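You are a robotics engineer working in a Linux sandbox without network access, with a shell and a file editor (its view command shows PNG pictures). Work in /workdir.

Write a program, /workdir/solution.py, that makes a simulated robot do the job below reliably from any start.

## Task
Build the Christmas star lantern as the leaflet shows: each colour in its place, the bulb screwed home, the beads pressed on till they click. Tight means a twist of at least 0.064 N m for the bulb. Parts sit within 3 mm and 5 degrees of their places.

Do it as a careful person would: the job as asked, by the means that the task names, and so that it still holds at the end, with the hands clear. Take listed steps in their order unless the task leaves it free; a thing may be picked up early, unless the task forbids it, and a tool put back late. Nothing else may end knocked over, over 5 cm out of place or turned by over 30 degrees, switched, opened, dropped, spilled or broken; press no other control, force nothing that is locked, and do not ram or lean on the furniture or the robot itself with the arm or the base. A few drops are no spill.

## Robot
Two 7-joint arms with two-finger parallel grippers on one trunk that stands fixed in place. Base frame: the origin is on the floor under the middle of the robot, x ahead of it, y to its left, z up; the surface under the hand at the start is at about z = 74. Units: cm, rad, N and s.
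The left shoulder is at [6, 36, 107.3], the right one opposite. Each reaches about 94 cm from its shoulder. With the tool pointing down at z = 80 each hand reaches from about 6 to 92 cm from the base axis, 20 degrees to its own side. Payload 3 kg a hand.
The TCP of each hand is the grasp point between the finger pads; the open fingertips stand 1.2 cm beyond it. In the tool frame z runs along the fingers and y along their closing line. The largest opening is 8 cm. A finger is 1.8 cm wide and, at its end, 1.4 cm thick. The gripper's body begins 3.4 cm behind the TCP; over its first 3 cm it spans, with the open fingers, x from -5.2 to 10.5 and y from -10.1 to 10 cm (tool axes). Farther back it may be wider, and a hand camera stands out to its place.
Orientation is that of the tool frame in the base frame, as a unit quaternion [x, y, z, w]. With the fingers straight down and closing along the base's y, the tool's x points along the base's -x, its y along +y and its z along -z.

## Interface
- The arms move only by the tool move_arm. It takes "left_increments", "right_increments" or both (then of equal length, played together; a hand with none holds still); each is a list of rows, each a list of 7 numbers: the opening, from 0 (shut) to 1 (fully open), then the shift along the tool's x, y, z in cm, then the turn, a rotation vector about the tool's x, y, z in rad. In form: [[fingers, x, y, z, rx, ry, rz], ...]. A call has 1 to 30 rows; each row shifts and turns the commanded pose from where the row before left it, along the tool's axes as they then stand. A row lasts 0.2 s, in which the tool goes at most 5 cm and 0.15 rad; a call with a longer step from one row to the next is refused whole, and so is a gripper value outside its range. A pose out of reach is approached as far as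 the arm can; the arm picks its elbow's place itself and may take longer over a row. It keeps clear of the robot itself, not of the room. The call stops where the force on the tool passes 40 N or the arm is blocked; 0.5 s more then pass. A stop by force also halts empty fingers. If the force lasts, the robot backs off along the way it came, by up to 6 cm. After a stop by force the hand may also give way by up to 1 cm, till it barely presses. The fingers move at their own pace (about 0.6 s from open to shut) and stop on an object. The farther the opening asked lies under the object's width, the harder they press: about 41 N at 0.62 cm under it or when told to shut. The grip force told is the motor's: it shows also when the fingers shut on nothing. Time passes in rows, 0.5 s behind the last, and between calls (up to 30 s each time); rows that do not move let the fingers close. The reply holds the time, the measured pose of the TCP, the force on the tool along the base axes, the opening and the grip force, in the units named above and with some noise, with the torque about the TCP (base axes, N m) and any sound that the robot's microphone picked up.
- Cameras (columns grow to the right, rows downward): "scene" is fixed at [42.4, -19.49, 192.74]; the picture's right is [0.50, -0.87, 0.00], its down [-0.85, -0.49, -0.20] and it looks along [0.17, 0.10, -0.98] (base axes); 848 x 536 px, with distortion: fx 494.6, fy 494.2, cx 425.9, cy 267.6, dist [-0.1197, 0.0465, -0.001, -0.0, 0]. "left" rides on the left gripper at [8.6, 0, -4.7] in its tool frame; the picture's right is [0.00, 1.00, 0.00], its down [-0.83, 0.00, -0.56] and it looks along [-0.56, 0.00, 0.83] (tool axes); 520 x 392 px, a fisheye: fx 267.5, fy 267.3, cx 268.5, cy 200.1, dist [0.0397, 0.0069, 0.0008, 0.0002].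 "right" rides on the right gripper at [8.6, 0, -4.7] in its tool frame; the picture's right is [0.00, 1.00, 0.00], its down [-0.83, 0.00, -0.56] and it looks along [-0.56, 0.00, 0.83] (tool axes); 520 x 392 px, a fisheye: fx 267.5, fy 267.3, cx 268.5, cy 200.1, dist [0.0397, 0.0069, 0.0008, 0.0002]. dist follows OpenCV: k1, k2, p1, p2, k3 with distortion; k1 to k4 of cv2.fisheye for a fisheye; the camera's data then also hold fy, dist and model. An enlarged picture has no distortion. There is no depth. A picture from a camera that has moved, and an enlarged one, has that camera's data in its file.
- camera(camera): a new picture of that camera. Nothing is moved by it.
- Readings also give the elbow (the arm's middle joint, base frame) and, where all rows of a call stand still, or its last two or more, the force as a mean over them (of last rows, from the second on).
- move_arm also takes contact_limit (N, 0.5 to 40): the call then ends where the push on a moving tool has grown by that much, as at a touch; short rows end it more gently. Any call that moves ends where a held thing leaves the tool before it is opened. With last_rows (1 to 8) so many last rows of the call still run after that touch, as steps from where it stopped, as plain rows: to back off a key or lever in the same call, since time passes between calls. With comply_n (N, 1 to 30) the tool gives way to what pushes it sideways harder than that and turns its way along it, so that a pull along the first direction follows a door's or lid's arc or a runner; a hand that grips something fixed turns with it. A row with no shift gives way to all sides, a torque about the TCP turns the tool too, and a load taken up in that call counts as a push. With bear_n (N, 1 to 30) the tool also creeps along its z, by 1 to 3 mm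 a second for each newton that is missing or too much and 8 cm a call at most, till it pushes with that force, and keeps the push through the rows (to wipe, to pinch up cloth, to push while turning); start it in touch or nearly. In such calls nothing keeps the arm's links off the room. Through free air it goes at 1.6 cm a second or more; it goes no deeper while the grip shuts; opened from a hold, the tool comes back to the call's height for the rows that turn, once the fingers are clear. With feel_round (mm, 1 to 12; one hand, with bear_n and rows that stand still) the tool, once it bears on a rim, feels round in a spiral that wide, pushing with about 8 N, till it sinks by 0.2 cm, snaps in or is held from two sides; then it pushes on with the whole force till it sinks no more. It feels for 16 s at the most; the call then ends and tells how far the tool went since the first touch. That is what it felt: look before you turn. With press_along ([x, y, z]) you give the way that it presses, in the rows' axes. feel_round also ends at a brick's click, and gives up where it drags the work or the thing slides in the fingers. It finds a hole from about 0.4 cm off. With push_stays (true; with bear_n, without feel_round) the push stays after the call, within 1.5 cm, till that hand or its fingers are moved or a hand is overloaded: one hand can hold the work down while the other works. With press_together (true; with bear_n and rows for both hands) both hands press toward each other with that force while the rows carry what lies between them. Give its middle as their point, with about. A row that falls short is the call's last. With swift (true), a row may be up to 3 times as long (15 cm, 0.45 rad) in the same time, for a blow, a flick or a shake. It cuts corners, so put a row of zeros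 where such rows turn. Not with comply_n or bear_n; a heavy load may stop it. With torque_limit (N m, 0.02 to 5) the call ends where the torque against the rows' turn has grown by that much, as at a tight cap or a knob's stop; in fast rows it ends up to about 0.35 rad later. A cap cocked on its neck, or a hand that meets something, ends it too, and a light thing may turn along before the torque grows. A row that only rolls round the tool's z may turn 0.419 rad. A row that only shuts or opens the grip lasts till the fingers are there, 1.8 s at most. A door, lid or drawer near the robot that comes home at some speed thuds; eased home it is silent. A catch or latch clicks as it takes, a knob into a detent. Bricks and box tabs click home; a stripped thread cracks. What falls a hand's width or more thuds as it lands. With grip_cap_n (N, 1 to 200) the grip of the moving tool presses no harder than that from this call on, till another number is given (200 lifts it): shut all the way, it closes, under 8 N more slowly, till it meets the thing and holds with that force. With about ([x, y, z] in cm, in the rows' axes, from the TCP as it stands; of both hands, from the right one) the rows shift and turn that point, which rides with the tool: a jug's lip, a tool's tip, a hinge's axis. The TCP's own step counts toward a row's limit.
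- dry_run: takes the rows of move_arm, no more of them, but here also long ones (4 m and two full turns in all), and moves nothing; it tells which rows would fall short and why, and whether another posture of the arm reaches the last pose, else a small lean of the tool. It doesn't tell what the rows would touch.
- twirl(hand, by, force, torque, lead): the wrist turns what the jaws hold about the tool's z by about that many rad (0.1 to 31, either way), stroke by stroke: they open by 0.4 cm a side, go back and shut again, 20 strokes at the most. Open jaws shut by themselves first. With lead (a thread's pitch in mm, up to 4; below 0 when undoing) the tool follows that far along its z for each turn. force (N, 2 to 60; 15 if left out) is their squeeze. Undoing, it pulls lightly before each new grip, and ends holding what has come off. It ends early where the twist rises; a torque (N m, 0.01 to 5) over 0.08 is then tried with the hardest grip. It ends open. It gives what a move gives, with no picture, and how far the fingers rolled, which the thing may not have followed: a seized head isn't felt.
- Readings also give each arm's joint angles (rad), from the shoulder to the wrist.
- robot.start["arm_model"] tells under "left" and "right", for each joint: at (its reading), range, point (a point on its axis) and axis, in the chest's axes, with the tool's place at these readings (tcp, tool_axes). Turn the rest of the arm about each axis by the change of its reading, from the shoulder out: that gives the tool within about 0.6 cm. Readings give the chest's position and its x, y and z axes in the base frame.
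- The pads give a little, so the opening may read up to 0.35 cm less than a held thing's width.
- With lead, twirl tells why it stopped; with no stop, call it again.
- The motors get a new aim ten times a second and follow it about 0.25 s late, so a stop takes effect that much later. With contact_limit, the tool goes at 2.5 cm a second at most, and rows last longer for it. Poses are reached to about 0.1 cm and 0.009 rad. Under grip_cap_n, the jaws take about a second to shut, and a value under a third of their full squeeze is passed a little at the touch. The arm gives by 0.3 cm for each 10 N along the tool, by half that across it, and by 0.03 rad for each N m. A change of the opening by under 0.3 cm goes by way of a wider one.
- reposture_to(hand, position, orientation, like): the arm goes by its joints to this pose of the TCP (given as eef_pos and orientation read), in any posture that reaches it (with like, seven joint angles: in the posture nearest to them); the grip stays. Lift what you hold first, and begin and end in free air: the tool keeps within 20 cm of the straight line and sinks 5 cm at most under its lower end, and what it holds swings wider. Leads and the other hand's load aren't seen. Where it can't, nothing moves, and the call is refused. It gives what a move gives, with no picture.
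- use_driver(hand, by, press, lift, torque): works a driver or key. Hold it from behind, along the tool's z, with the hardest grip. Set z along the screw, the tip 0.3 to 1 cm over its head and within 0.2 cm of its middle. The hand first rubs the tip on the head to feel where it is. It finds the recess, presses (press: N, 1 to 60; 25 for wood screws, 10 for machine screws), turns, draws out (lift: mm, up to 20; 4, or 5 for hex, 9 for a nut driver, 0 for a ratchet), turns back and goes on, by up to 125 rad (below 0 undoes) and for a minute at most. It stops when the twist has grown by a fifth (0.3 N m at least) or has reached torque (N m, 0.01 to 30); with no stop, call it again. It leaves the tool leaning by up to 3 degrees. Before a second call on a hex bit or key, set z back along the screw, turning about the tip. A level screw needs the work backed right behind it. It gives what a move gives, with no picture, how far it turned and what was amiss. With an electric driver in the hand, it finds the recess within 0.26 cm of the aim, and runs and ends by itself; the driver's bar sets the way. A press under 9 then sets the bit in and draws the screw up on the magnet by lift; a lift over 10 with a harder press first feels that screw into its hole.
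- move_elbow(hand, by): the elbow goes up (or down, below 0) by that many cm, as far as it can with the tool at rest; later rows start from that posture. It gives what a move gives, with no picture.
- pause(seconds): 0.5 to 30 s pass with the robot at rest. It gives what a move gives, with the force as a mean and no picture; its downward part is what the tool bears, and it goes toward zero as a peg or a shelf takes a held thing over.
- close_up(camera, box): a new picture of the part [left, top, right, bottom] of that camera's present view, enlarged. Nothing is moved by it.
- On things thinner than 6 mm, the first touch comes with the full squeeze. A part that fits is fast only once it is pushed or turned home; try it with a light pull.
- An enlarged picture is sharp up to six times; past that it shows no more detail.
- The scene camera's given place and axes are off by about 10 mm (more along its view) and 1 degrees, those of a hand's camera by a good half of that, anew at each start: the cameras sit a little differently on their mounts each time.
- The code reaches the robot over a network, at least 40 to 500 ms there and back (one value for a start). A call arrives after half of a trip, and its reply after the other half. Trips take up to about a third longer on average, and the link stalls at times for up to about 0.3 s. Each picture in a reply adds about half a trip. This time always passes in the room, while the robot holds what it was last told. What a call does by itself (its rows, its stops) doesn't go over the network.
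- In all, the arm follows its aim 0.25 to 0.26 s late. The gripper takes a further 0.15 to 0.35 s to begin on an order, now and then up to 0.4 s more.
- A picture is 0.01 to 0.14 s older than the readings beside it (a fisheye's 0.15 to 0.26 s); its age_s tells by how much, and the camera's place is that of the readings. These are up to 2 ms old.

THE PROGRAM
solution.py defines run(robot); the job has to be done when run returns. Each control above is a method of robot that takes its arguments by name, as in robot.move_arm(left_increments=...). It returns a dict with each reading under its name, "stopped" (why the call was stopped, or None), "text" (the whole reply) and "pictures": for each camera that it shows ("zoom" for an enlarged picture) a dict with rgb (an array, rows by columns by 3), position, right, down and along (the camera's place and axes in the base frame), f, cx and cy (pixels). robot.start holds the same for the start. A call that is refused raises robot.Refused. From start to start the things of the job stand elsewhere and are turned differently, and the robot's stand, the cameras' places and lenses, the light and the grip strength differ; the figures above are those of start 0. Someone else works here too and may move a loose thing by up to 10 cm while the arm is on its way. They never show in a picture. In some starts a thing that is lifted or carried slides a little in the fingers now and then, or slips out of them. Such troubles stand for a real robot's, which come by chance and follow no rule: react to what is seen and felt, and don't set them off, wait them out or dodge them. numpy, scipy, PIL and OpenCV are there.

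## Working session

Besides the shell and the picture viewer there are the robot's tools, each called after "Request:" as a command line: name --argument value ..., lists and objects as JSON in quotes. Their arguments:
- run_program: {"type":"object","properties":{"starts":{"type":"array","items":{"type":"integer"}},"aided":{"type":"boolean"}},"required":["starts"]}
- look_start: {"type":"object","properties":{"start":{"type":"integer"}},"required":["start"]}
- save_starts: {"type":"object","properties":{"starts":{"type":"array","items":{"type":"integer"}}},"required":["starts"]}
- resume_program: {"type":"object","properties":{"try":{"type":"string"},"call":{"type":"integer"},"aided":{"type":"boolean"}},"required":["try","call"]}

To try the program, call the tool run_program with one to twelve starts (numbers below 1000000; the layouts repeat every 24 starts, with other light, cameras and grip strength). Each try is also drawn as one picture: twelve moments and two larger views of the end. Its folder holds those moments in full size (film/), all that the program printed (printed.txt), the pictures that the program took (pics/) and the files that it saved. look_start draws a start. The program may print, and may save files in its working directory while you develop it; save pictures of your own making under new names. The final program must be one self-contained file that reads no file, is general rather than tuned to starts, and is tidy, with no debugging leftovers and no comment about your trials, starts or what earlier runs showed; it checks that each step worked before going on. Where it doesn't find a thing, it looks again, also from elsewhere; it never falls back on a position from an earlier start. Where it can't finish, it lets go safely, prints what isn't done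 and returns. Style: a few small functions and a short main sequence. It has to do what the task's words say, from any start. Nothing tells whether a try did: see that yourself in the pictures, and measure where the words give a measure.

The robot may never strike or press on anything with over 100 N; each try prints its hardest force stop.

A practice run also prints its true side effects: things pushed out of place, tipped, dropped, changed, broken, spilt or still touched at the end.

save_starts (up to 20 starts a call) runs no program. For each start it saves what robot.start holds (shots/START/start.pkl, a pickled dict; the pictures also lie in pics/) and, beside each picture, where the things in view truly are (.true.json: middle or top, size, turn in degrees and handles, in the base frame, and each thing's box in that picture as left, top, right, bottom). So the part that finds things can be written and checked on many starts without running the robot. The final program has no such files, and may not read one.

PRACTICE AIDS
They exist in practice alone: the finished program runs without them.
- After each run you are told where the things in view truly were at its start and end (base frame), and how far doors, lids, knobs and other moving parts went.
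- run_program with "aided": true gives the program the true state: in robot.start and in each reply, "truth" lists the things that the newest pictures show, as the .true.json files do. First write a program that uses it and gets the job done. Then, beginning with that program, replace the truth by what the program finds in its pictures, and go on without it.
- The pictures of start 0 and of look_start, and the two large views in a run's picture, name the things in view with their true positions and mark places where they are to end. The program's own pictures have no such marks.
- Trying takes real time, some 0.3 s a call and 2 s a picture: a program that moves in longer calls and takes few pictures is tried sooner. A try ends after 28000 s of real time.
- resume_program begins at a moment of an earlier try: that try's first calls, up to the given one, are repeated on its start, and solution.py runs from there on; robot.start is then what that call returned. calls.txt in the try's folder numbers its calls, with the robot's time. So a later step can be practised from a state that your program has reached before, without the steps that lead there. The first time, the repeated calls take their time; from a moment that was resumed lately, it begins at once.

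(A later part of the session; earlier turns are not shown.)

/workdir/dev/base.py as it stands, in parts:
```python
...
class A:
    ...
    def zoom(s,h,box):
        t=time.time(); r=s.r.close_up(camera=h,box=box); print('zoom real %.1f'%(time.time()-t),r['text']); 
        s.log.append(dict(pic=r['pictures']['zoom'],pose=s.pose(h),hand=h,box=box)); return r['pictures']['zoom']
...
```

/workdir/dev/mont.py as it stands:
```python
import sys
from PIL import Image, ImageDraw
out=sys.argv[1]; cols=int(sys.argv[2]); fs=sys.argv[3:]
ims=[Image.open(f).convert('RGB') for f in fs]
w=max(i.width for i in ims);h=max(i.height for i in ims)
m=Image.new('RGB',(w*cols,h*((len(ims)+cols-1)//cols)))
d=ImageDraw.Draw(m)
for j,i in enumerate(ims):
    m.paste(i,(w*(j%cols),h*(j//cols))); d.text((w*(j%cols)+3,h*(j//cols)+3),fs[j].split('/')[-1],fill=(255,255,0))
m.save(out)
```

```bash
cd /workdir; d=$(ls -d runs/* | tail -1); grep ^go $d/printed.txt | cut -c1-150; python3 dev/mont.py /tmp/m.png 4 $(ls $d/pics/*zoom.png | head -12)
```

```text
go left [ 40.  45. 105.] err [0.   0.15 0.16] [-0.004 -0.002 -0.002] stopped None t 1.9 real 2.0 [] F [0.9, 0.5, 0.1]
go right [ 59.22 -50.7   94.5 ] err [-0.06 -0.01  0.17] [0.004 0.    0.   ] stopped None t 4.8 real 2.8 [] F [0.3, 0.0, 0.5]
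go right [ 67.   -51.99  94.14] err [ 0.17 -0.08 -0.09] [0.0012 0.0004 0.0039] stopped None t 10.6 real 2.7 [] F [0.6, 0.4, 0.3]
go right [ 67.36 -50.57  96.14] err [-0.09  0.06 -0.02] [ 0.0005 -0.0017  0.0048] stopped None t 16.4 real 2.3 [] F [0.4, -0.7, -0.5]
go right [ 64.5  -42.98  94.5 ] err [ 0.92 -2.45  0.48] [ 0.0983 -0.1447 -0.8398] stopped None t 23.8 real 4.1 [] F [-0.1, 0.5, 0.7]
go right [ 72.   -50.7   91.67] err [-6.47  5.29  3.27] [-0.4245 -0.4479 -2.0216] stopped None t 27.9 real 1.2 [] F [-0.8, -0.5, -0.3]
go right [ 49.78 -56.18  94.89] err [15.73 10.75  0.07] [ 0.4927  0.1971 -2.2695] stopped None t 31.9 real 0.8 [] F [-0.1, -0.2, -1.1]
go right [ 63.01 -52.2   88.71] err [2.5  6.77 6.25] [ 0.1866 -0.0742 -2.0263] stopped None t 36.0 real 0.8 [] F [0.4, 0.4, -0.4]
go right [ 64.54 -54.22  88.71] err [-0.19  0.05  0.03] [ 0.0012 -0.0016 -0.0058] stopped None t 44.4 real 4.2 [] F [-0.2, 1.2, 0.2]
go right [ 64.34 -50.25  88.71] err [ 0.13 -0.02  0.04] [ 0.0006  0.0044 -0.0038] stopped None t 52.2 real 4.2 [] F [-0.2, 0.0, 0.2]
go right [ 68.54 -52.2   88.36] err [-0.2  -0.04 -0.02] [0.0054 0.0011 0.0048] stopped None t 58.1 real 2.4 [] F [0.5, 0.3, 0.0]
go right [ 48.19 -52.2   91.37] err [-0.   -0.13  0.03] [ 0.0005 -0.0055 -0.0019] stopped None t 63.6 real 2.5 [] F [-0.1, -1.0, -0.4]
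go right [ 60.32 -19.7   96.2 ] err [ 0.2   0.   -0.34] [-0.002  0.004  0.   ] stopped None t 69.3 real 2.9 [] F [-0.3, 0.2, 0.2]
go right [ 67.7  -24.9   95.17] err [-0.22 -0.1   0.1 ] [0.005  0.0011 0.0035] stopped None t 75.4 real 2.9 [] F [0.0, 0.0, -0.4]
go right [ 65.6  -11.98  96.2 ] err [0.01 0.08 0.09] [-0.0028 -0.0005 -0.0038] stopped None t 83.5 real 4.9 [] F [-0.3, 0.8, 0.2]
go right [ 73.1  -19.7   93.37] err [-0.7   0.75  0.08] [-0.0325 -0.0483 -0.1051] stopped None t 89.7 real 3.4 [] F [-0.9, 0.3, 0.3]
go right [ 52.25 -24.76  93.89] err [-0.02 -0.14  0.18] [-0.0007 -0.      0.0038] stopped None t 96.4 real 3.6 [] F [-0.3, -0.3, 0.2]
go right [ 68.76 -19.7   82.8 ] err [-0.18 -0.15 -0.19] [ 0.002  0.    -0.004] stopped None t 102.2 real 2.8 [] F [0.5, 0.5, 0.0]
go right [ 68.69 -19.57  82.8 ] err [0.18 0.08 0.08] [-0.0035 -0.0019  0.0088] stopped None t 107.7 real 2.3 [] F [0.3, -0.2, -0.7]
go right [ 73.07 -19.7   78.37] err [-0.5   0.14  0.4 ] [ 0.0339 -0.0522  0.1027] stopped None t 113.3 real 2.8 [] F [-0.4, 0.1, -0.1]
go right [ 62.05 -19.7   85.3 ] err [-0.07 -0.02  0.06] [-0.0072 -0.002  -0.0053] stopped None t 119.1 real 2.7 [] F [-0.5, 0.2, 0.1]
go right [ 58.93 -12.21  83.8 ] err [-0.02 -0.03  0.18] [-0.002  0.002  0.004] stopped None t 123.6 real 1.6 [] F [-0.8, 0.0, -0.9]
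go right [ 58.86 -12.07  83.8 ] err [ 0.1  -0.11 -0.06] [ 0.0053  0.0029 -0.0011] stopped None t 129.0 real 2.4 [] F [-0.6, 0.2, -0.3]
go right [ 63.25 -12.21  79.37] err [-0.06  0.15  0.05] [ 0.0006 -0.0033  0.0019] stopped None t 134.7 real 2.3 [] F [0.2, -0.3, 0.0]
go right [48.43 -3.49 86.19] err [ 0.01 -0.03 -0.05] [ 0.002   0.0016 -0.0096] stopped None t 141.5 real 3.4 [] F [0.7, 0.2, 0.2]
go right [ 46.8  -33.7   83.93] err [-0.01 -0.01  0.13] [0.004 0.    0.006] stopped None t 146.9 real 2.2 [] F [-0.5, 0.4, 0.3]
go right [ 47.09 -34.09  83.93] err [ 0.09  0.12 -0.02] [-0.0028  0.0004  0.0054] stopped None t 152.8 real 2.9 [] F [0.6, 0.6, -0.7]
go right [ 50.65 -31.82  81.09] err [-0.08 -0.03  0.13] [ 0.0033 -0.0007  0.0018] stopped None t 158.4 real 2.2 [] F [0.2, 0.5, 0.1]
go right [ 33.24 -41.33  85.43] err [ 0.02 -0.02 -0.26] [-0.0011  0.0003  0.003 ] stopped None t 164.6 real 2.1 [] F [0.2, 0.3, -0.8]
go right [56.2   2.   83.93] err [-0.06  0.1  -0.03] [-0.006 -0.002  0.   ] stopped None t 171.8 real 4.0 [] F [0.2, -0.8, 0.8]
go right [56.49  1.61 83.93] err [0.02 0.13 0.17] [-0.0024  0.0032  0.0042] stopped None t 177.9 real 2.4 [] F [-0.4, 0.1, -0.4]
go right [60.05  3.88 81.09] err [0.07 0.1  0.05] [-0.0004 -0.0081 -0.003 ] stopped None t 183.4 real 1.8 [] F [-0.1, 0.3, 0.0]
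go right [42.64 -5.63 85.43] err [-0.07 -0.14  0.16] [-0.0029 -0.0001  0.0024] stopped None t 189.4 real 2.2 [] F [-0.4, -0.3, 0.0]
go right [54.3  16.1  84.53] err [-0.09 -0.1  -0.14] [-0.002  0.004 -0.006] stopped None t 194.7 real 1.6 [] F [0.7, -0.3, 0.4]
go right [54.59 15.71 84.53] err [0.11 0.09 0.12] [ 0.0016  0.0012 -0.003 ] stopped None t 200.9 real 3.0 [] F [-0.6, -0.9, 0.6]
go right [58.15 17.98 81.69] err [-1.3  -0.77  1.1 ] [ 0.1434 -0.1132  0.2777] stopped None t 206.7 real 2.9 [] F [0.1, 0.0, 0.1]
go right [40.74  8.47 86.03] err [-0.05 -0.02  0.09] [ 0.003   0.0021 -0.0042] stopped None t 212.6 real 2.9 [] F [0.0, -0.4, -0.6]
go right [51.6  -9.5  83.33] err [-0.02  0.06 -0.04] [ 0.     0.    -0.002] stopped None t 218.0 real 2.4 [] F [-0.2, 0.1, 0.4]
go right [51.89 -9.89 83.33] err [ 0.17 -0.07  0.04] [-0.0012  0.0016 -0.0002] stopped None t 224.0 real 2.8 [] F [0.0, 0.2, 0.0]
go right [55.45 -7.62 80.49] err [ 0.03 -0.16  0.03] [-0.0025 -0.0017  0.0037] stopped None t 230.2 real 2.3 [] F [0.0, 0.2, 0.0]
go right [ 38.04 -17.13  84.83] err [-0.12  0.18 -0.13] [-0.0003 -0.0027 -0.01  ] stopped None t 236.7 real 3.5 [] F [0.6, 0.4, 0.0]
go right [47.02 32.61 83.23] err [-0.33  0.    0.46] [0.0018 0.0008 0.0037] stopped None t 244.0 real 3.0 [] F [0.5, -0.7, -0.8]
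go right [47.25 32.5  83.23] err [ 0.24  0.05 -0.19] [-0.0015 -0.0013  0.0048] stopped None t 248.9 real 1.8 [] F [0.5, -0.8, -1.1]
go right [49.25 36.31 80.39] err [-1.61 -3.62  2.73] [ 0.4674 -0.1509  0.3767] stopped None t 253.9 real 1.4 [] F [0.0, 0.7, -0.4]
go right [39.38 19.1  84.73] err [ 0.02 -0.05  0.08] [-0.0041 -0.0032 -0.0044] stopped None t 259.5 real 1.8 [] F [1.0, -0.1, 0.2]
```

View /tmp/m.png

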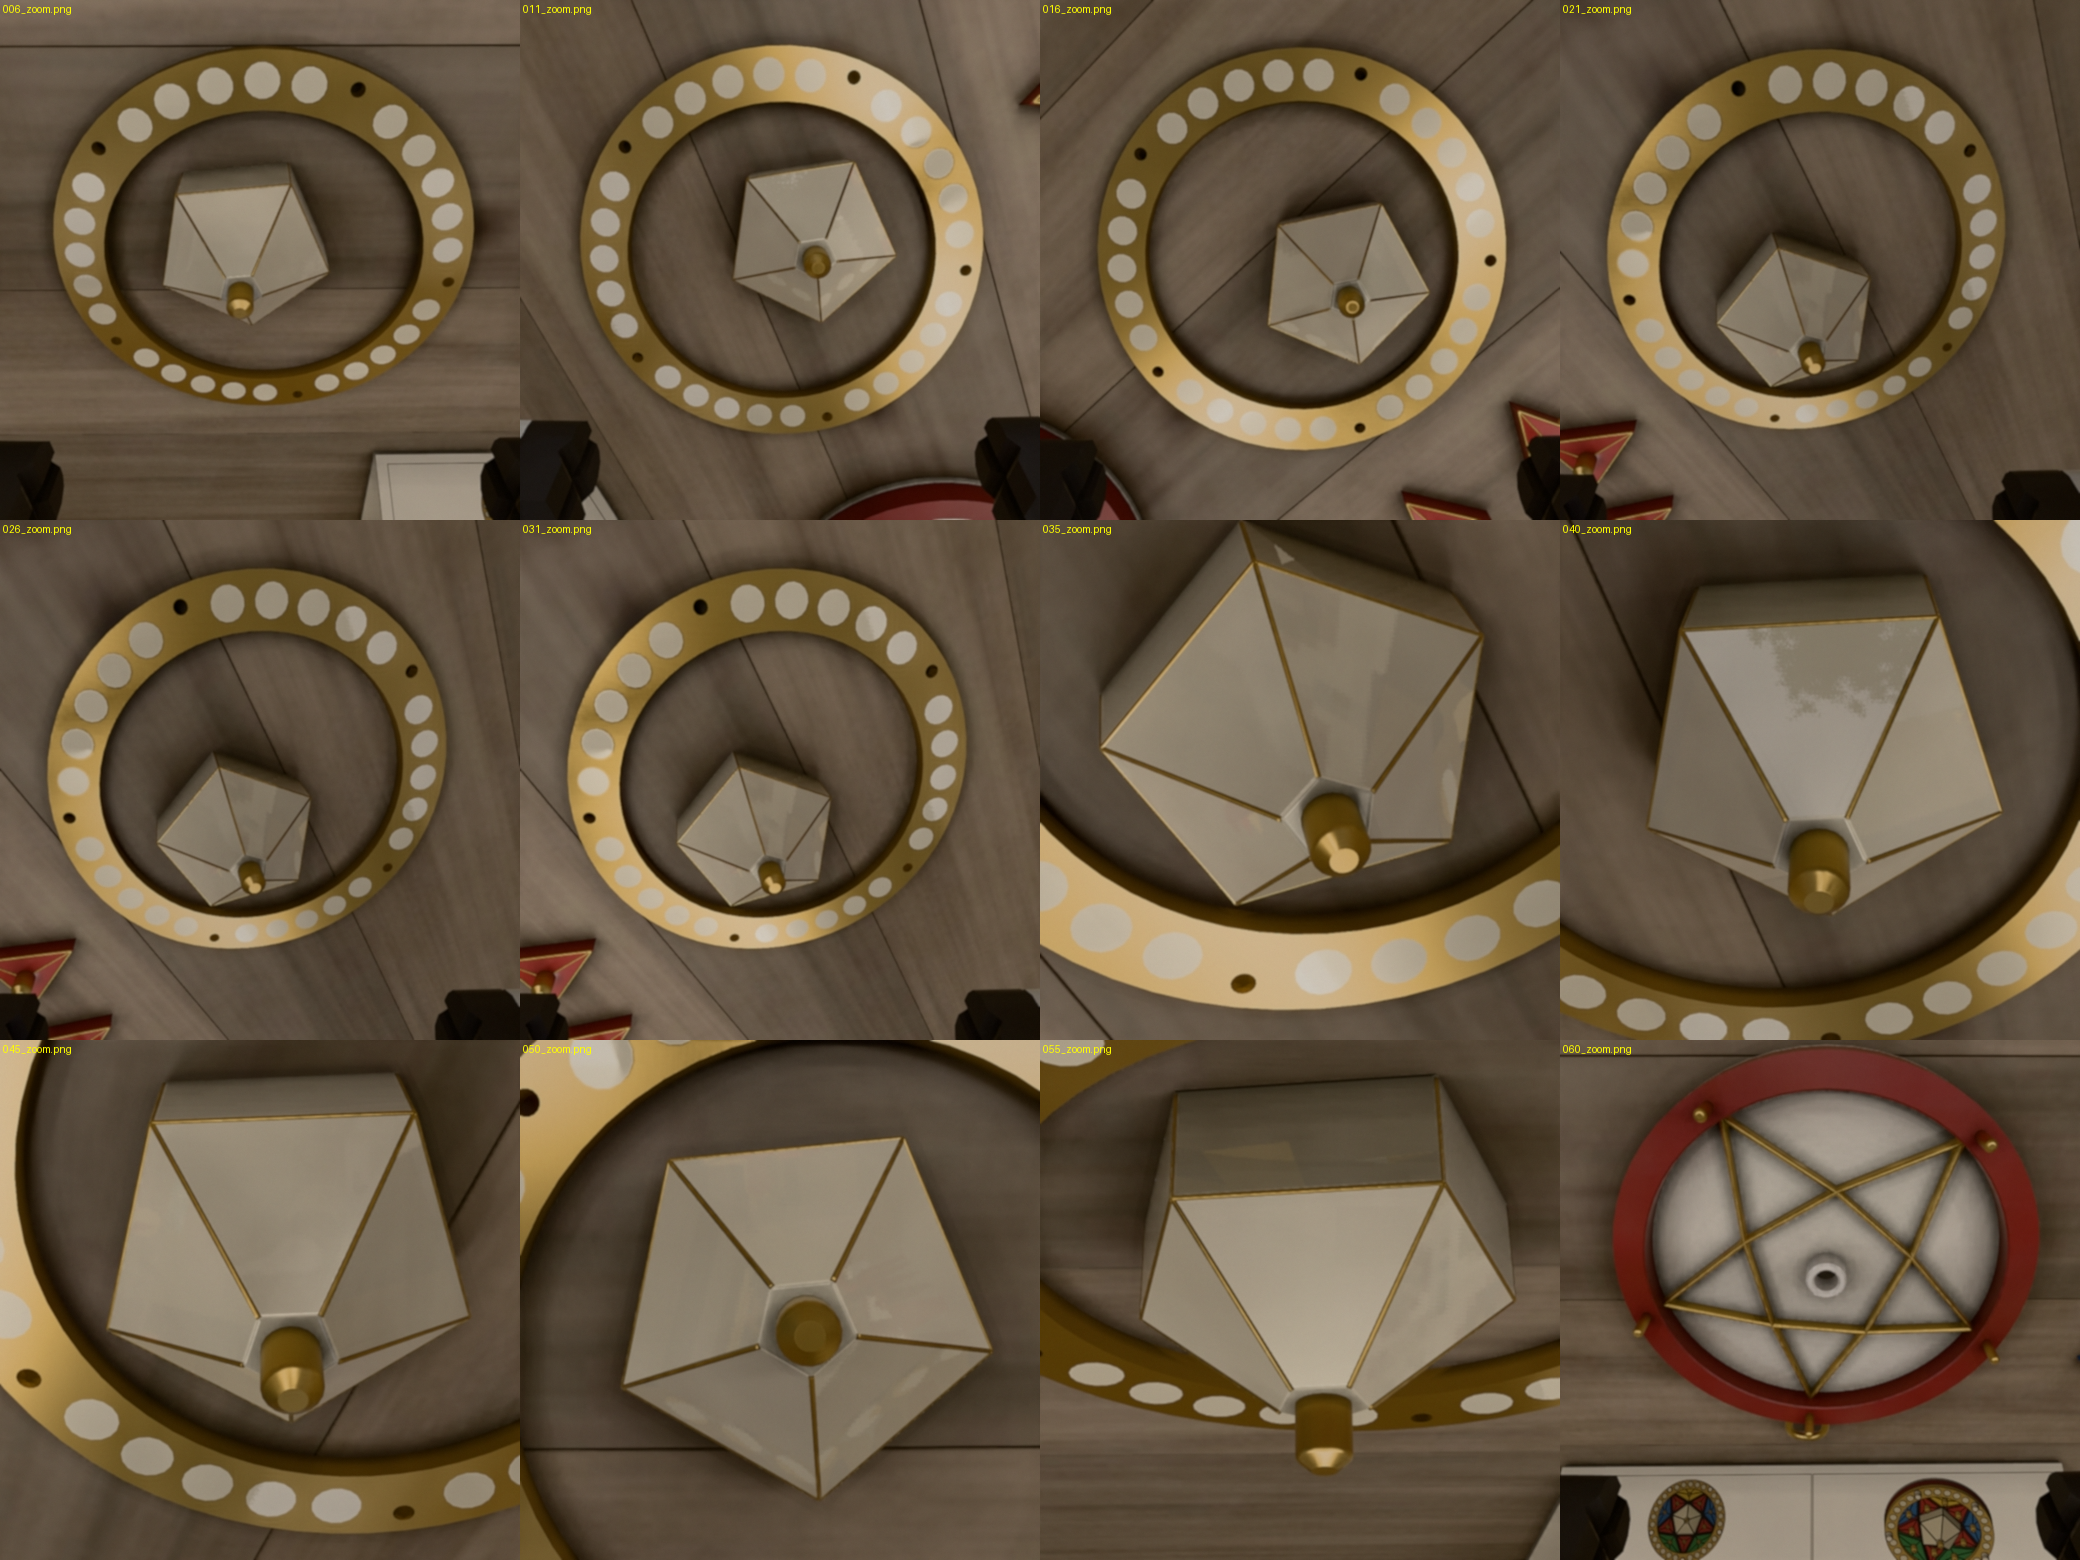

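```bash
cd /workdir; d=runs/005_start6; python3 dev/mont.py /tmp/m.png 4 $(ls $d/pics/*zoom.png | sed -n '13,24p');  python3 dev/mont.py /tmp/m2.png 4 $(ls $d/pics/*zoom.png | sed -n '25,36p'); python3 dev/mont.py /tmp/m3.png 4 $(ls $d/pics/*zoom.png | sed -n '37,44p')
```

```text
(no output)
```

View /tmp/m.png

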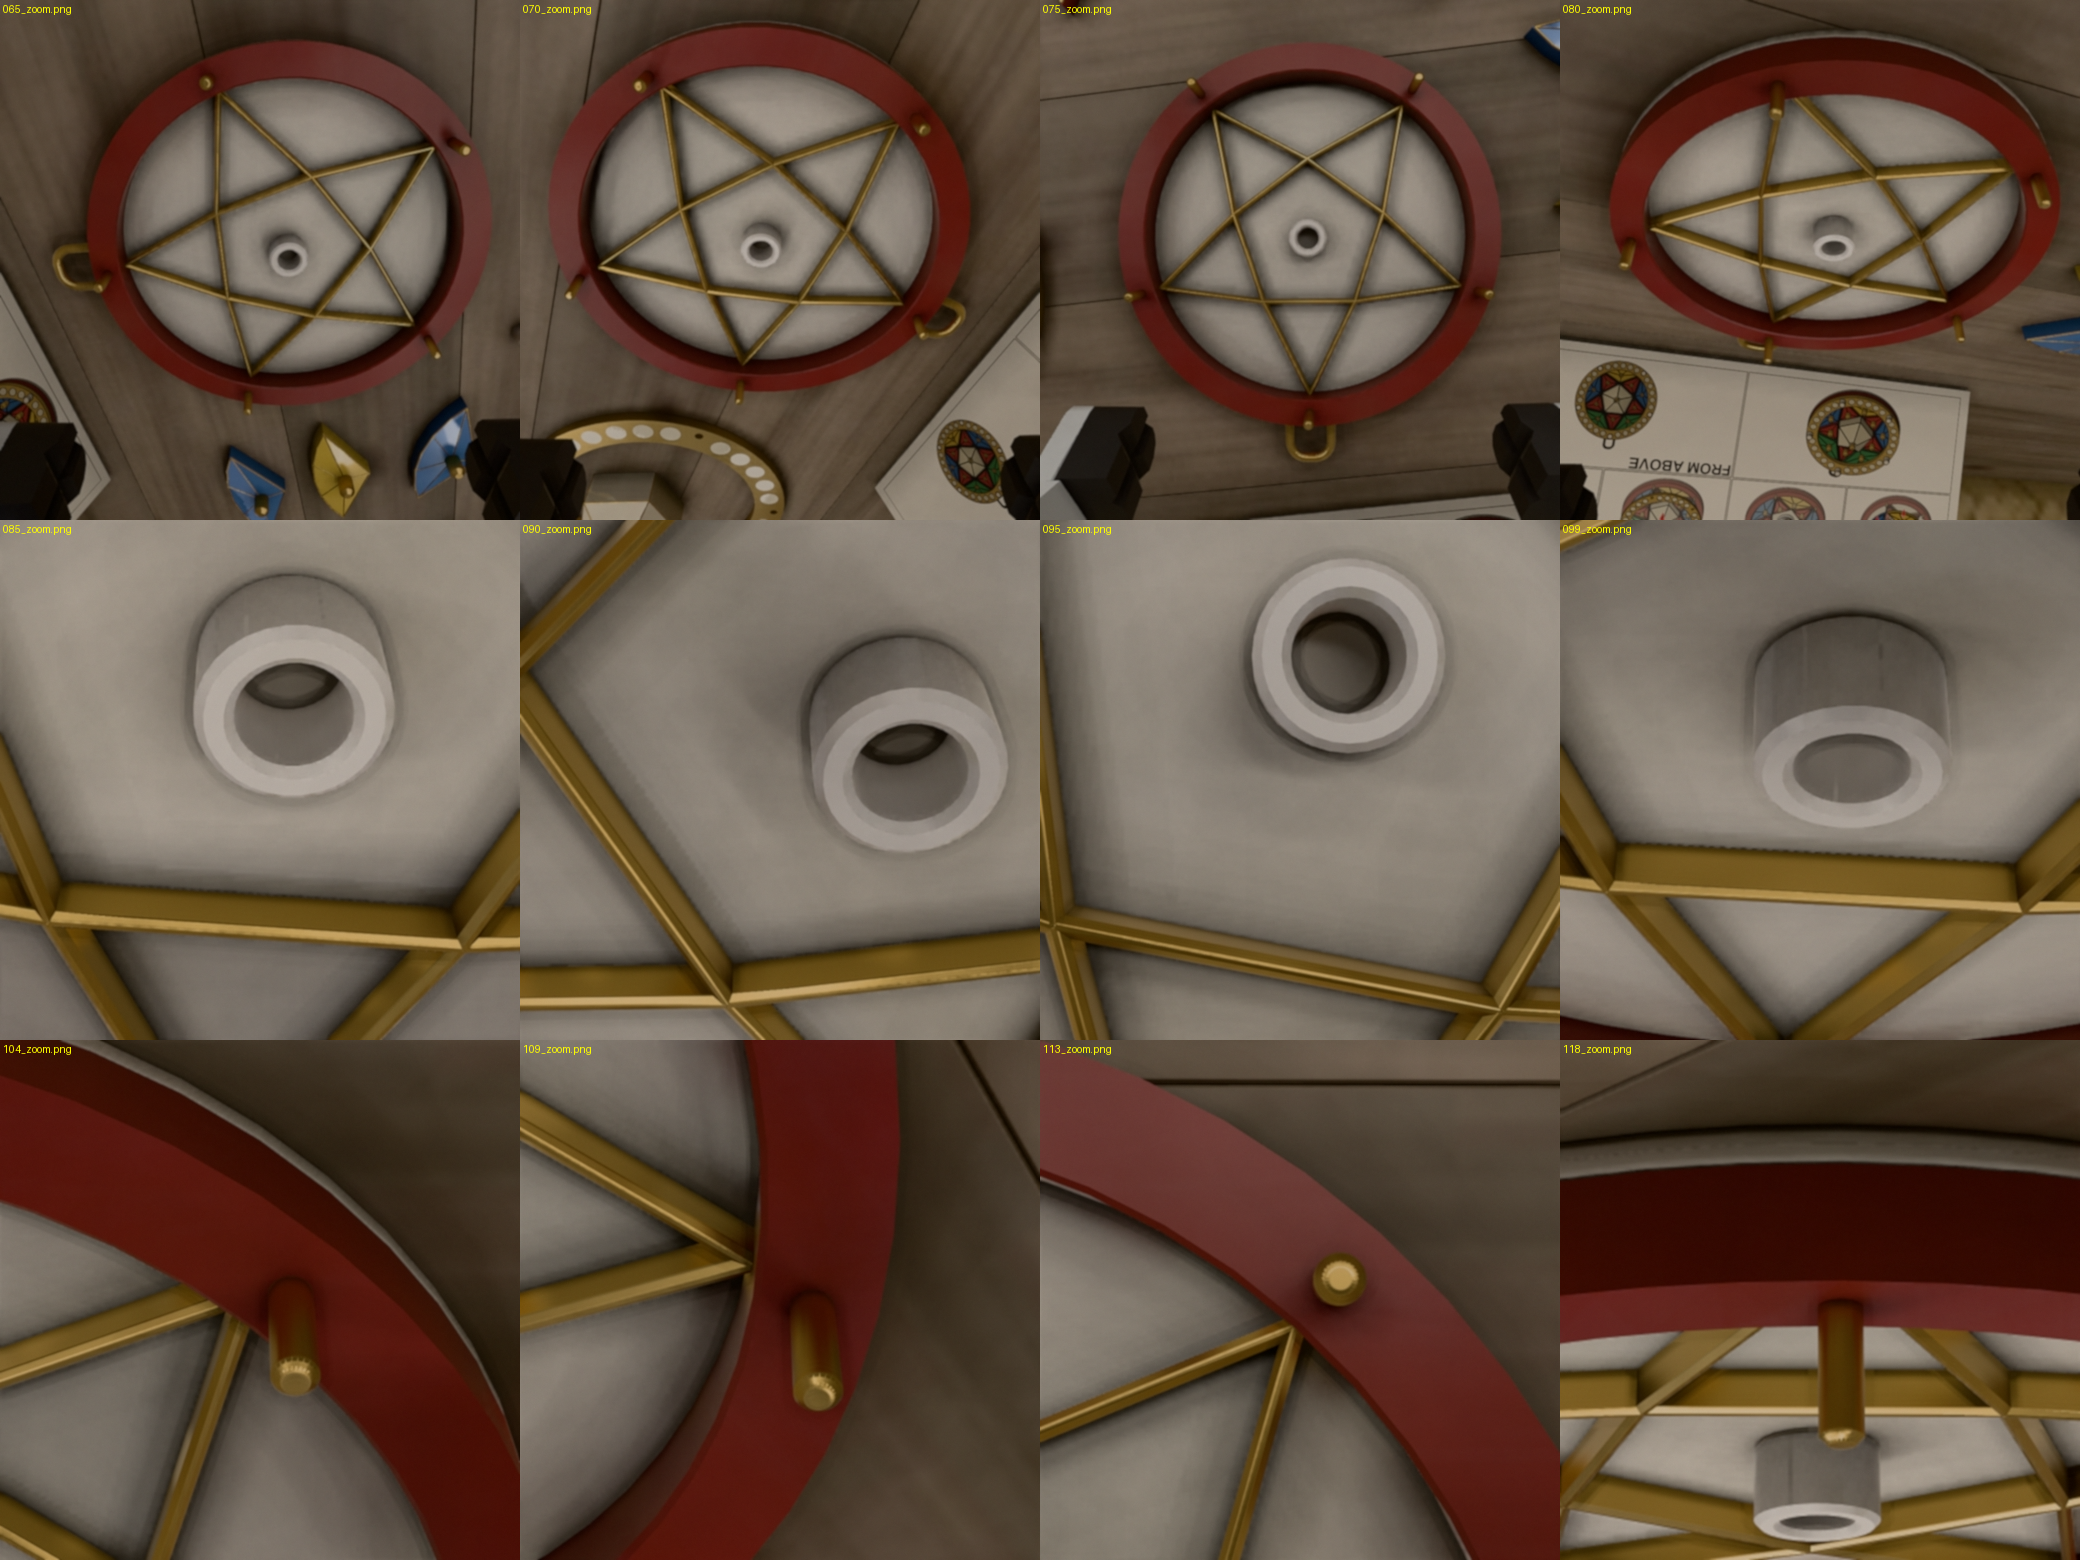

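View /tmp/m2.png

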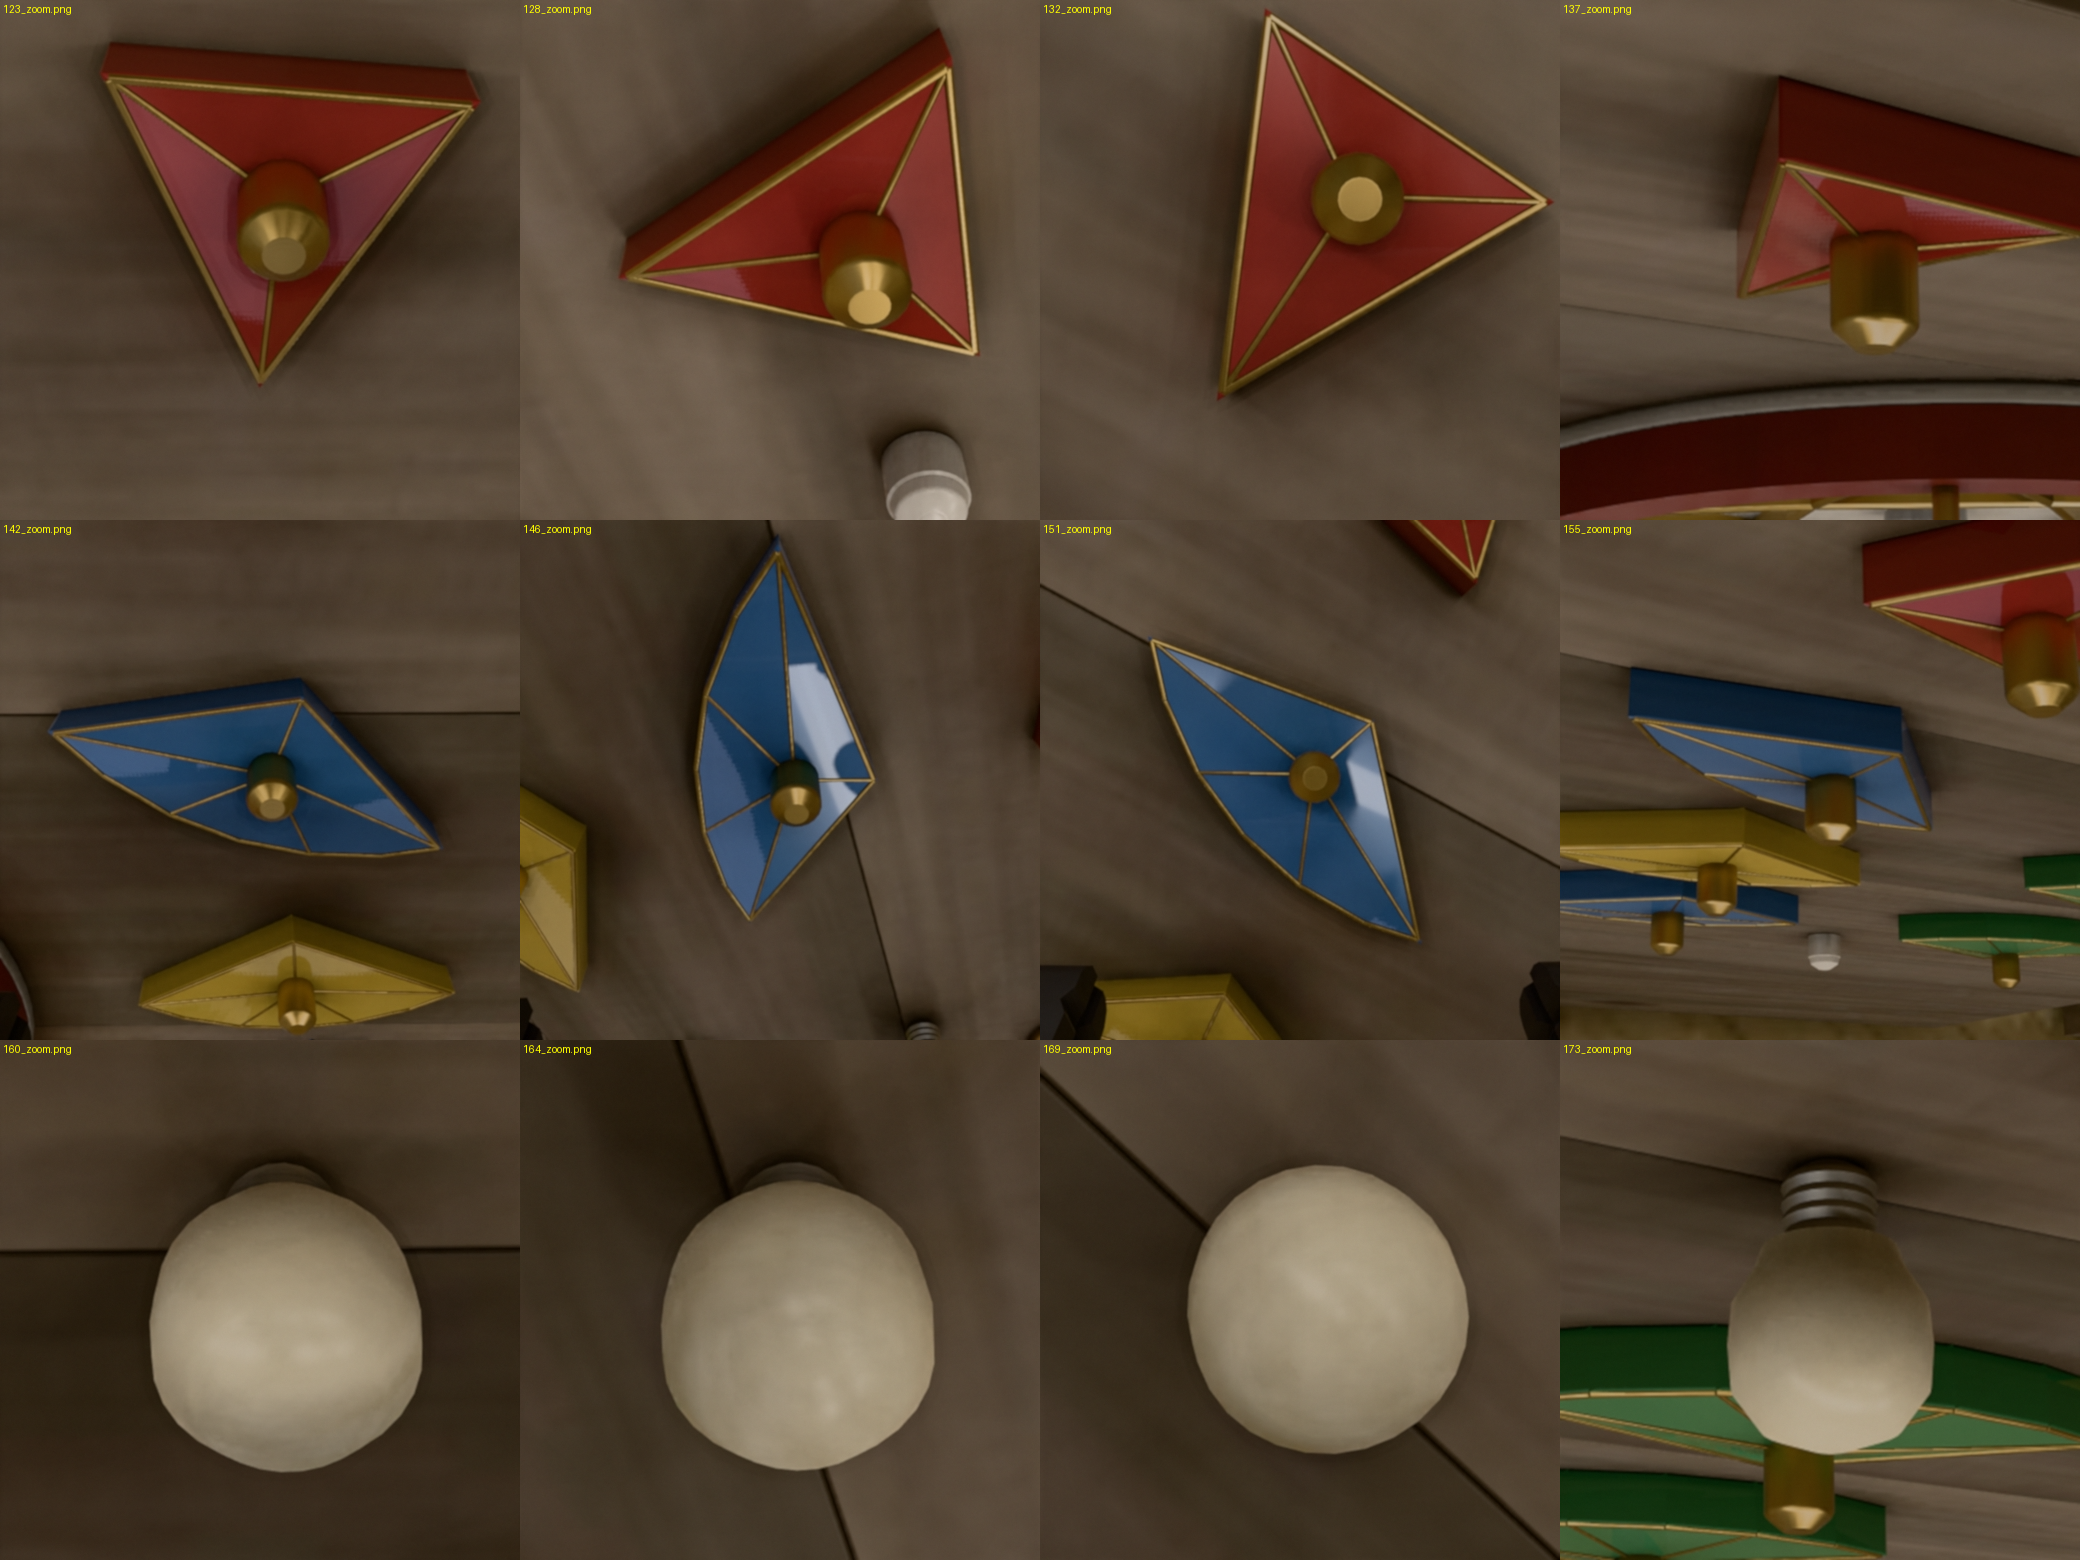

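View /tmp/m3.png

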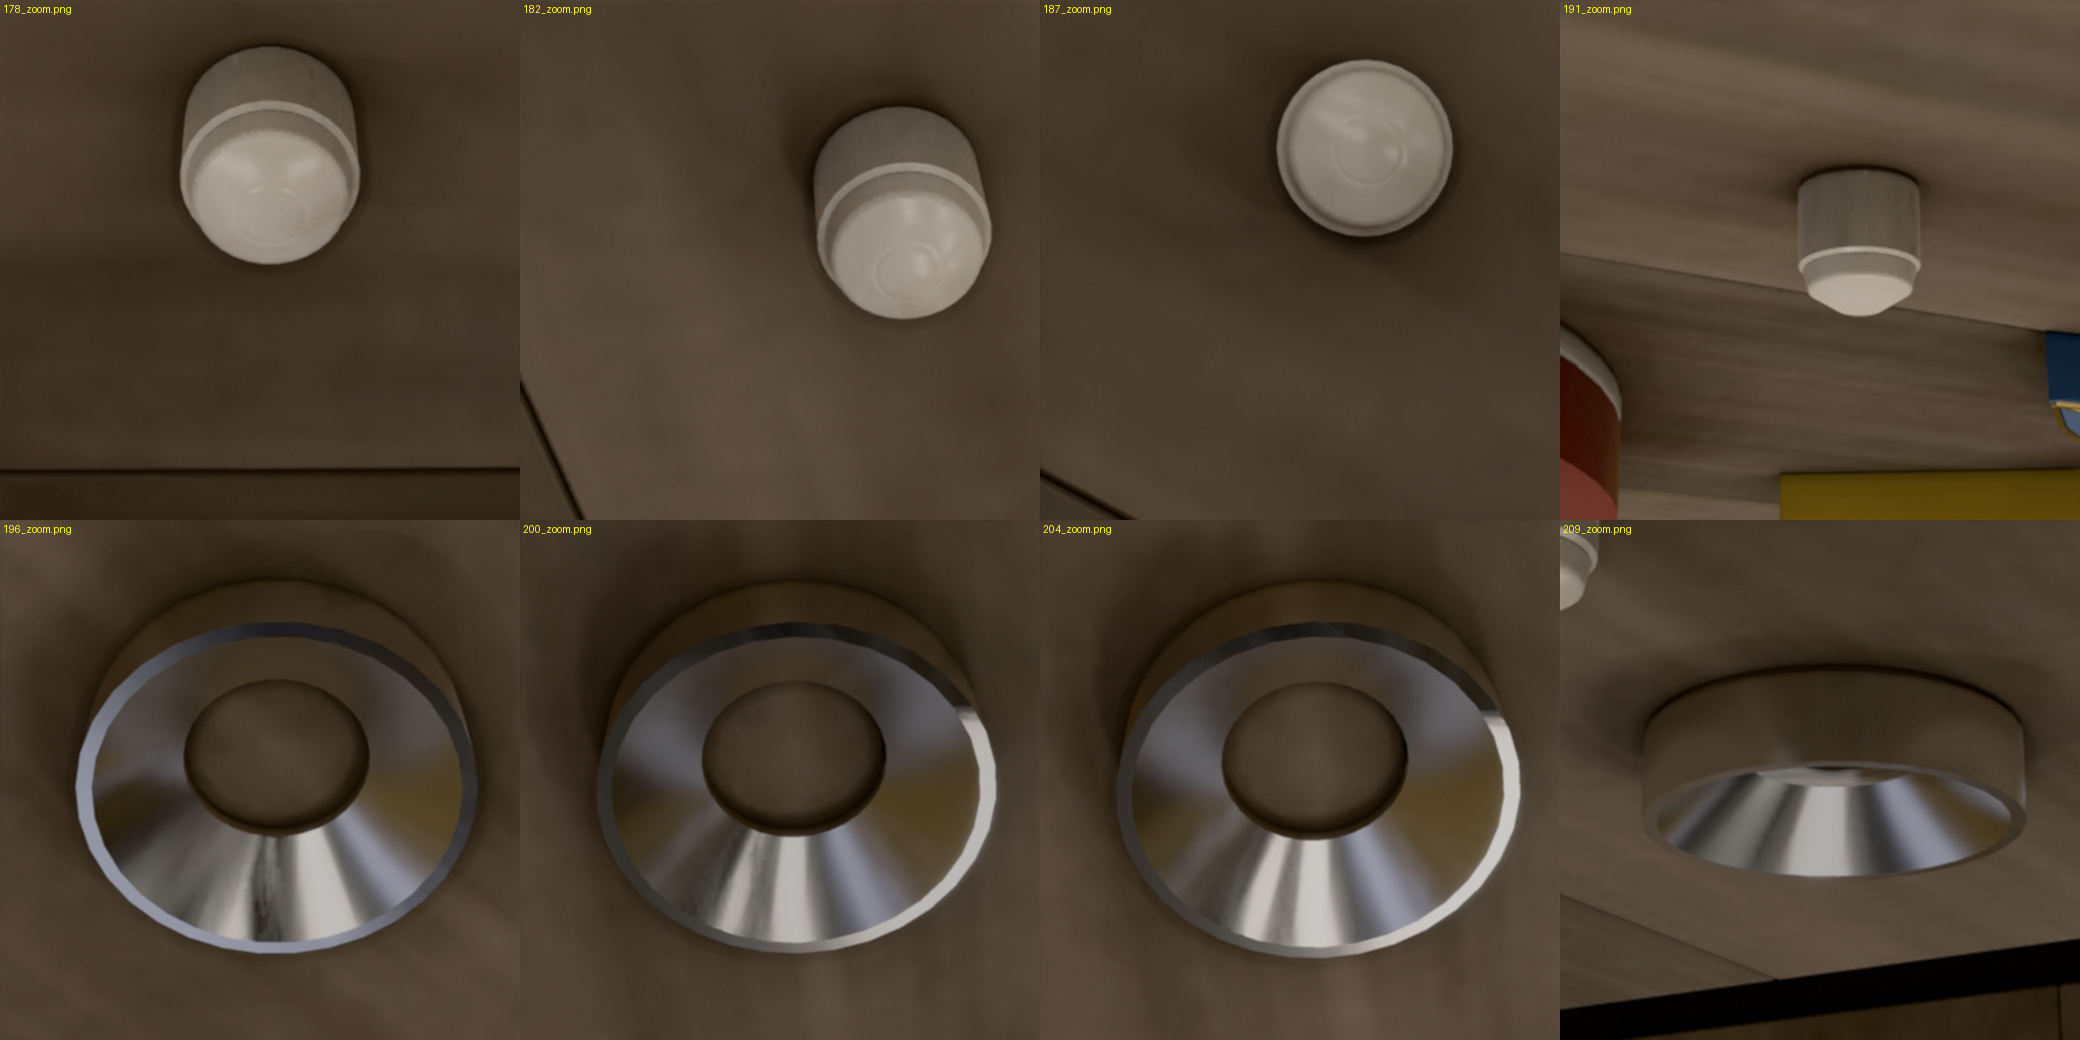

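```bash
cd /workdir; cat > dev/ba0.py <<'E'
import pickle,numpy as np,glob
from scipy.optimize import least_squares
from scipy.spatial.transform import Rotation as Rot
np.set_printoptions(precision=3,suppress=True,linewidth=150)
L=pickle.load(open('runs/005_start6/log.pkl','rb'))
names=[int(f.split('/')[-1][:3]) for f in sorted(glob.glob('runs/005_start6/pics/*zoom.png'))]
V=dict(zip(names,L))
def cam(v,c):
    p=v['pic']; R=np.array([p['right'],p['down'],p['along']]).T; R=Rot.from_matrix(R).as_matrix()
    return p['position']+R@c[:3], R@Rot.from_rotvec(c[3:6]).as_matrix()
def proj(v,c,P):
    o,R=cam(v,c); q=(P-o)@R; p=v['pic']; return q[...,:2]/q[...,2:]*p['f']+[p['cx'],p['cy']]
obs={'t0':{60:(251,356),65:(127,264),70:(383,303),75:(270,394),80:(213,321)},
't1':{60:(410,289),65:(251,374),70:(377,125),75:(420,286),80:(387,299)},
't2':{60:(401,103),65:(414,325),70:(143,88),75:(361,107),80:(448,168),109:(232,227),113:(257,284)},
't3':{60:(163,81),65:(434,148),70:(78,267),75:(173,110)},
't4':{60:(105,265),65:(218,91),70:(223,364),75:(121,288),80:(90,227)},
'A':{123:(107,81),128:(428,68),132:(229,16),137:(224,164)},'B':{123:(472,107),128:(456,353),132:(507,202)},'C':{123:(261,382),128:(107,276),132:(184,391),137:(182,295)},
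'Ab':{123:(110,43),128:(420,29),137:(220,76)},
'K':{123:(284,255),128:(349,306),132:(320,199),137:(314,350)},
'e1':{142:(52,215),146:(257,33),151:(113,121),155:(72,199)},'e2':{142:(440,329),146:(231,399),151:(378,419),155:(369,309)},'ap':{142:(302,180),146:(354,260),151:(332,203),155:(341,234)},
'fk':{142:(272,288),146:(277,294),151:(275,258)},'m1':{142:(171,294),146:(186,177),151:(159,253)},'m2':{142:(309,333),146:(186,312),151:(260,363)},
'd0':{40:(123,110),45:(152,83),50:(148,120),55:(131,158),35:(443,116)},'d1':{40:(379,97),45:(414,72),50:(384,97),55:(403,142)},
'dk':{40:(258,382),45:(292,360),50:(290,295),35:(303,340)},
'sock':{85:(294,194),90:(390,252),95:(309,135),99:(292,250)},
'pin':{104:(293,340),109:(298,354),113:(300,238),118:(281,401)},
'x1':{85:(465,425),90:(209,481),95:(463,489),99:(463,389)},'x0':{85:(50,400),90:(8,150),95:(13,408),99:(48,368)},
'bead':{178:(271,215),182:(389,272),187:(327,150),191:(299,313)},
}
del obs['d0'][45],obs['d1'][45],obs['d0'][35]
def tri(o,c):
    A=np.zeros((3,3));b=np.zeros(3)
    for k,u in o.items():
        p=V[k]['pic'];oo,R=cam(V[k],c);d=R@np.array([(u[0]-p['cx'])/p['f'],(u[1]-p['cy'])/p['f'],1]);d/=np.linalg.norm(d);M=np.eye(3)-np.outer(d,d);A+=M;b+=M@oo
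    return np.linalg.solve(A,b)
if __name__=='__main__':
    def res(c): return np.concatenate([proj(V[k],c,tri(o,c))-u for o in obs.values() for k,u in o.items()])
    s=least_squares(res,np.zeros(6),loss='soft_l1'); c=s.x; print(c.tolist(),np.sqrt(np.mean(s.fun**2)))
    for n,o in obs.items(): P=tri(o,c); print(n,P,np.round([np.linalg.norm(proj(V[k],c,P)-u) for k,u in o.items()],1))
    T=np.array([tri(obs[f't{i}'],c) for i in range(5)]); print(T.mean(0),np.linalg.norm(T-T.mean(0),axis=1))
    d=lambda a,b:np.linalg.norm(tri(obs[a],c)-tri(obs[b],c))
    for a,b in [('A','B'),('B','C'),('A','C'),('e1','e2'),('e1','ap'),('e2','ap'),('d0','d1'),('x0','x1'),('x0','t0'),('x1','t0'),('x0','sock'),('x1','sock')]: print(a,b,d(a,b))
    for v in L[::6]:
        p,R=v['pose']; o,Q=cam(v,np.zeros(6)); print(R.T@(o-p),Rot.from_matrix(R.T@Q).as_rotvec())
E
python3 dev/ba0.py
```

```text
[-0.2821475540416999, 0.19014665793464278, 0.3435054015145312, 0.008703687526855557, 0.006373829347694443, 0.006610210549690064] 18.01859427605225
t0 [ 77.505 -20.632  75.299] [0.7 1.8 0.6 1.1 0.8]
t1 [71.317 -9.937 75.299] [0.6 1.  0.9 1.4 0.9]
t2 [ 59.228 -12.558  75.35 ] [1.2 2.  0.9 0.7 5.5 5.1 1.6]
t3 [ 57.934 -24.797  75.462] [1.9 2.4 0.9 0.6]
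t4 [ 69.275 -29.861  75.3  ] [1.2 1.8 0.1 0.  0.5]
A [ 44.27  -36.118  75.324] [1.9 1.3 0.5 1.2]
B [ 44.713 -30.879  75.32 ] [1.  0.4 1. ]
C [ 49.88  -33.954  75.27 ] [1.9 0.3 1.2 1.1]
Ab [ 44.181 -36.222  74.097] [1.2 1.3 1. ]
K [ 46.113 -33.648  77.096] [0.9 0.4 0.7 1.2]
e1 [55.259 -3.677 75.317] [1.8 1.2 1.  1. ]
e2 [59.228  7.056 75.291] [2.5 1.3 0.6 0.9]
ap [54.329  2.791 75.281] [0.6 0.3 0.4 0.8]
fk [56.373  1.994 77.122] [0.3 0.3 0.2]
m1 [57.902 -0.858 75.327] [0.5 0.7 0.4]
m2 [59.347  3.161 75.38 ] [0.1 0.  0.1]
d0 [ 64.229 -55.722  76.382] [140.8 103.3  42.1]
d1 [ 61.506 -50.806  75.366] [128.2  66.6  86.2]
dk [ 65.39  -51.932  81.716] [1.8 1.5 0.4 0.7]
sock [ 67.011 -19.57   76.168] [3.8 2.4 0.8 3.4]
pin [ 58.611 -12.037  78.203] [1.7 0.7 0.7 0.4]
x1 [ 71.592 -16.88   75.377] [3.2 2.6 1.8 3.2]
x0 [ 70.776 -23.05   75.488] [ 4.8 24.1 17.   2.8]
bead [50.936 -9.685 75.825] [3.5 2.4 1.7 2.4]
[ 67.052 -19.557  75.342] [10.508 10.523 10.498 10.517 10.541]
A B 5.258301594606178
B C 6.014004409206461
A C 6.013138145782059
e1 e2 11.443265722585046
e1 ap 6.535396768219948
e2 ap 6.495052488885239
d0 d1 5.711448179392035
x0 x1 6.225127525605167
x0 t0 7.153273797766215
x1 t0 7.003454110473284
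x0 sock 5.171256921444062
x1 sock 5.371175138851281
[ 8.61 -0.05 -4.8 ] [-0.468 -0.469  1.521]
[ 8.511 -0.004 -4.811] [-0.468 -0.467  1.522]
[ 8.636  0.041 -4.787] [-0.467 -0.469  1.52 ]
[ 8.646 -0.067 -4.772] [-0.468 -0.469  1.519]
[ 8.59  -0.042 -4.78 ] [-0.468 -0.469  1.521]
[ 8.653 -0.023 -4.765] [-0.467 -0.47   1.519]
[ 8.61  -0.06  -4.797] [-0.469 -0.468  1.52 ]
[ 8.634  0.037 -4.758] [-0.467 -0.468  1.52 ]
```

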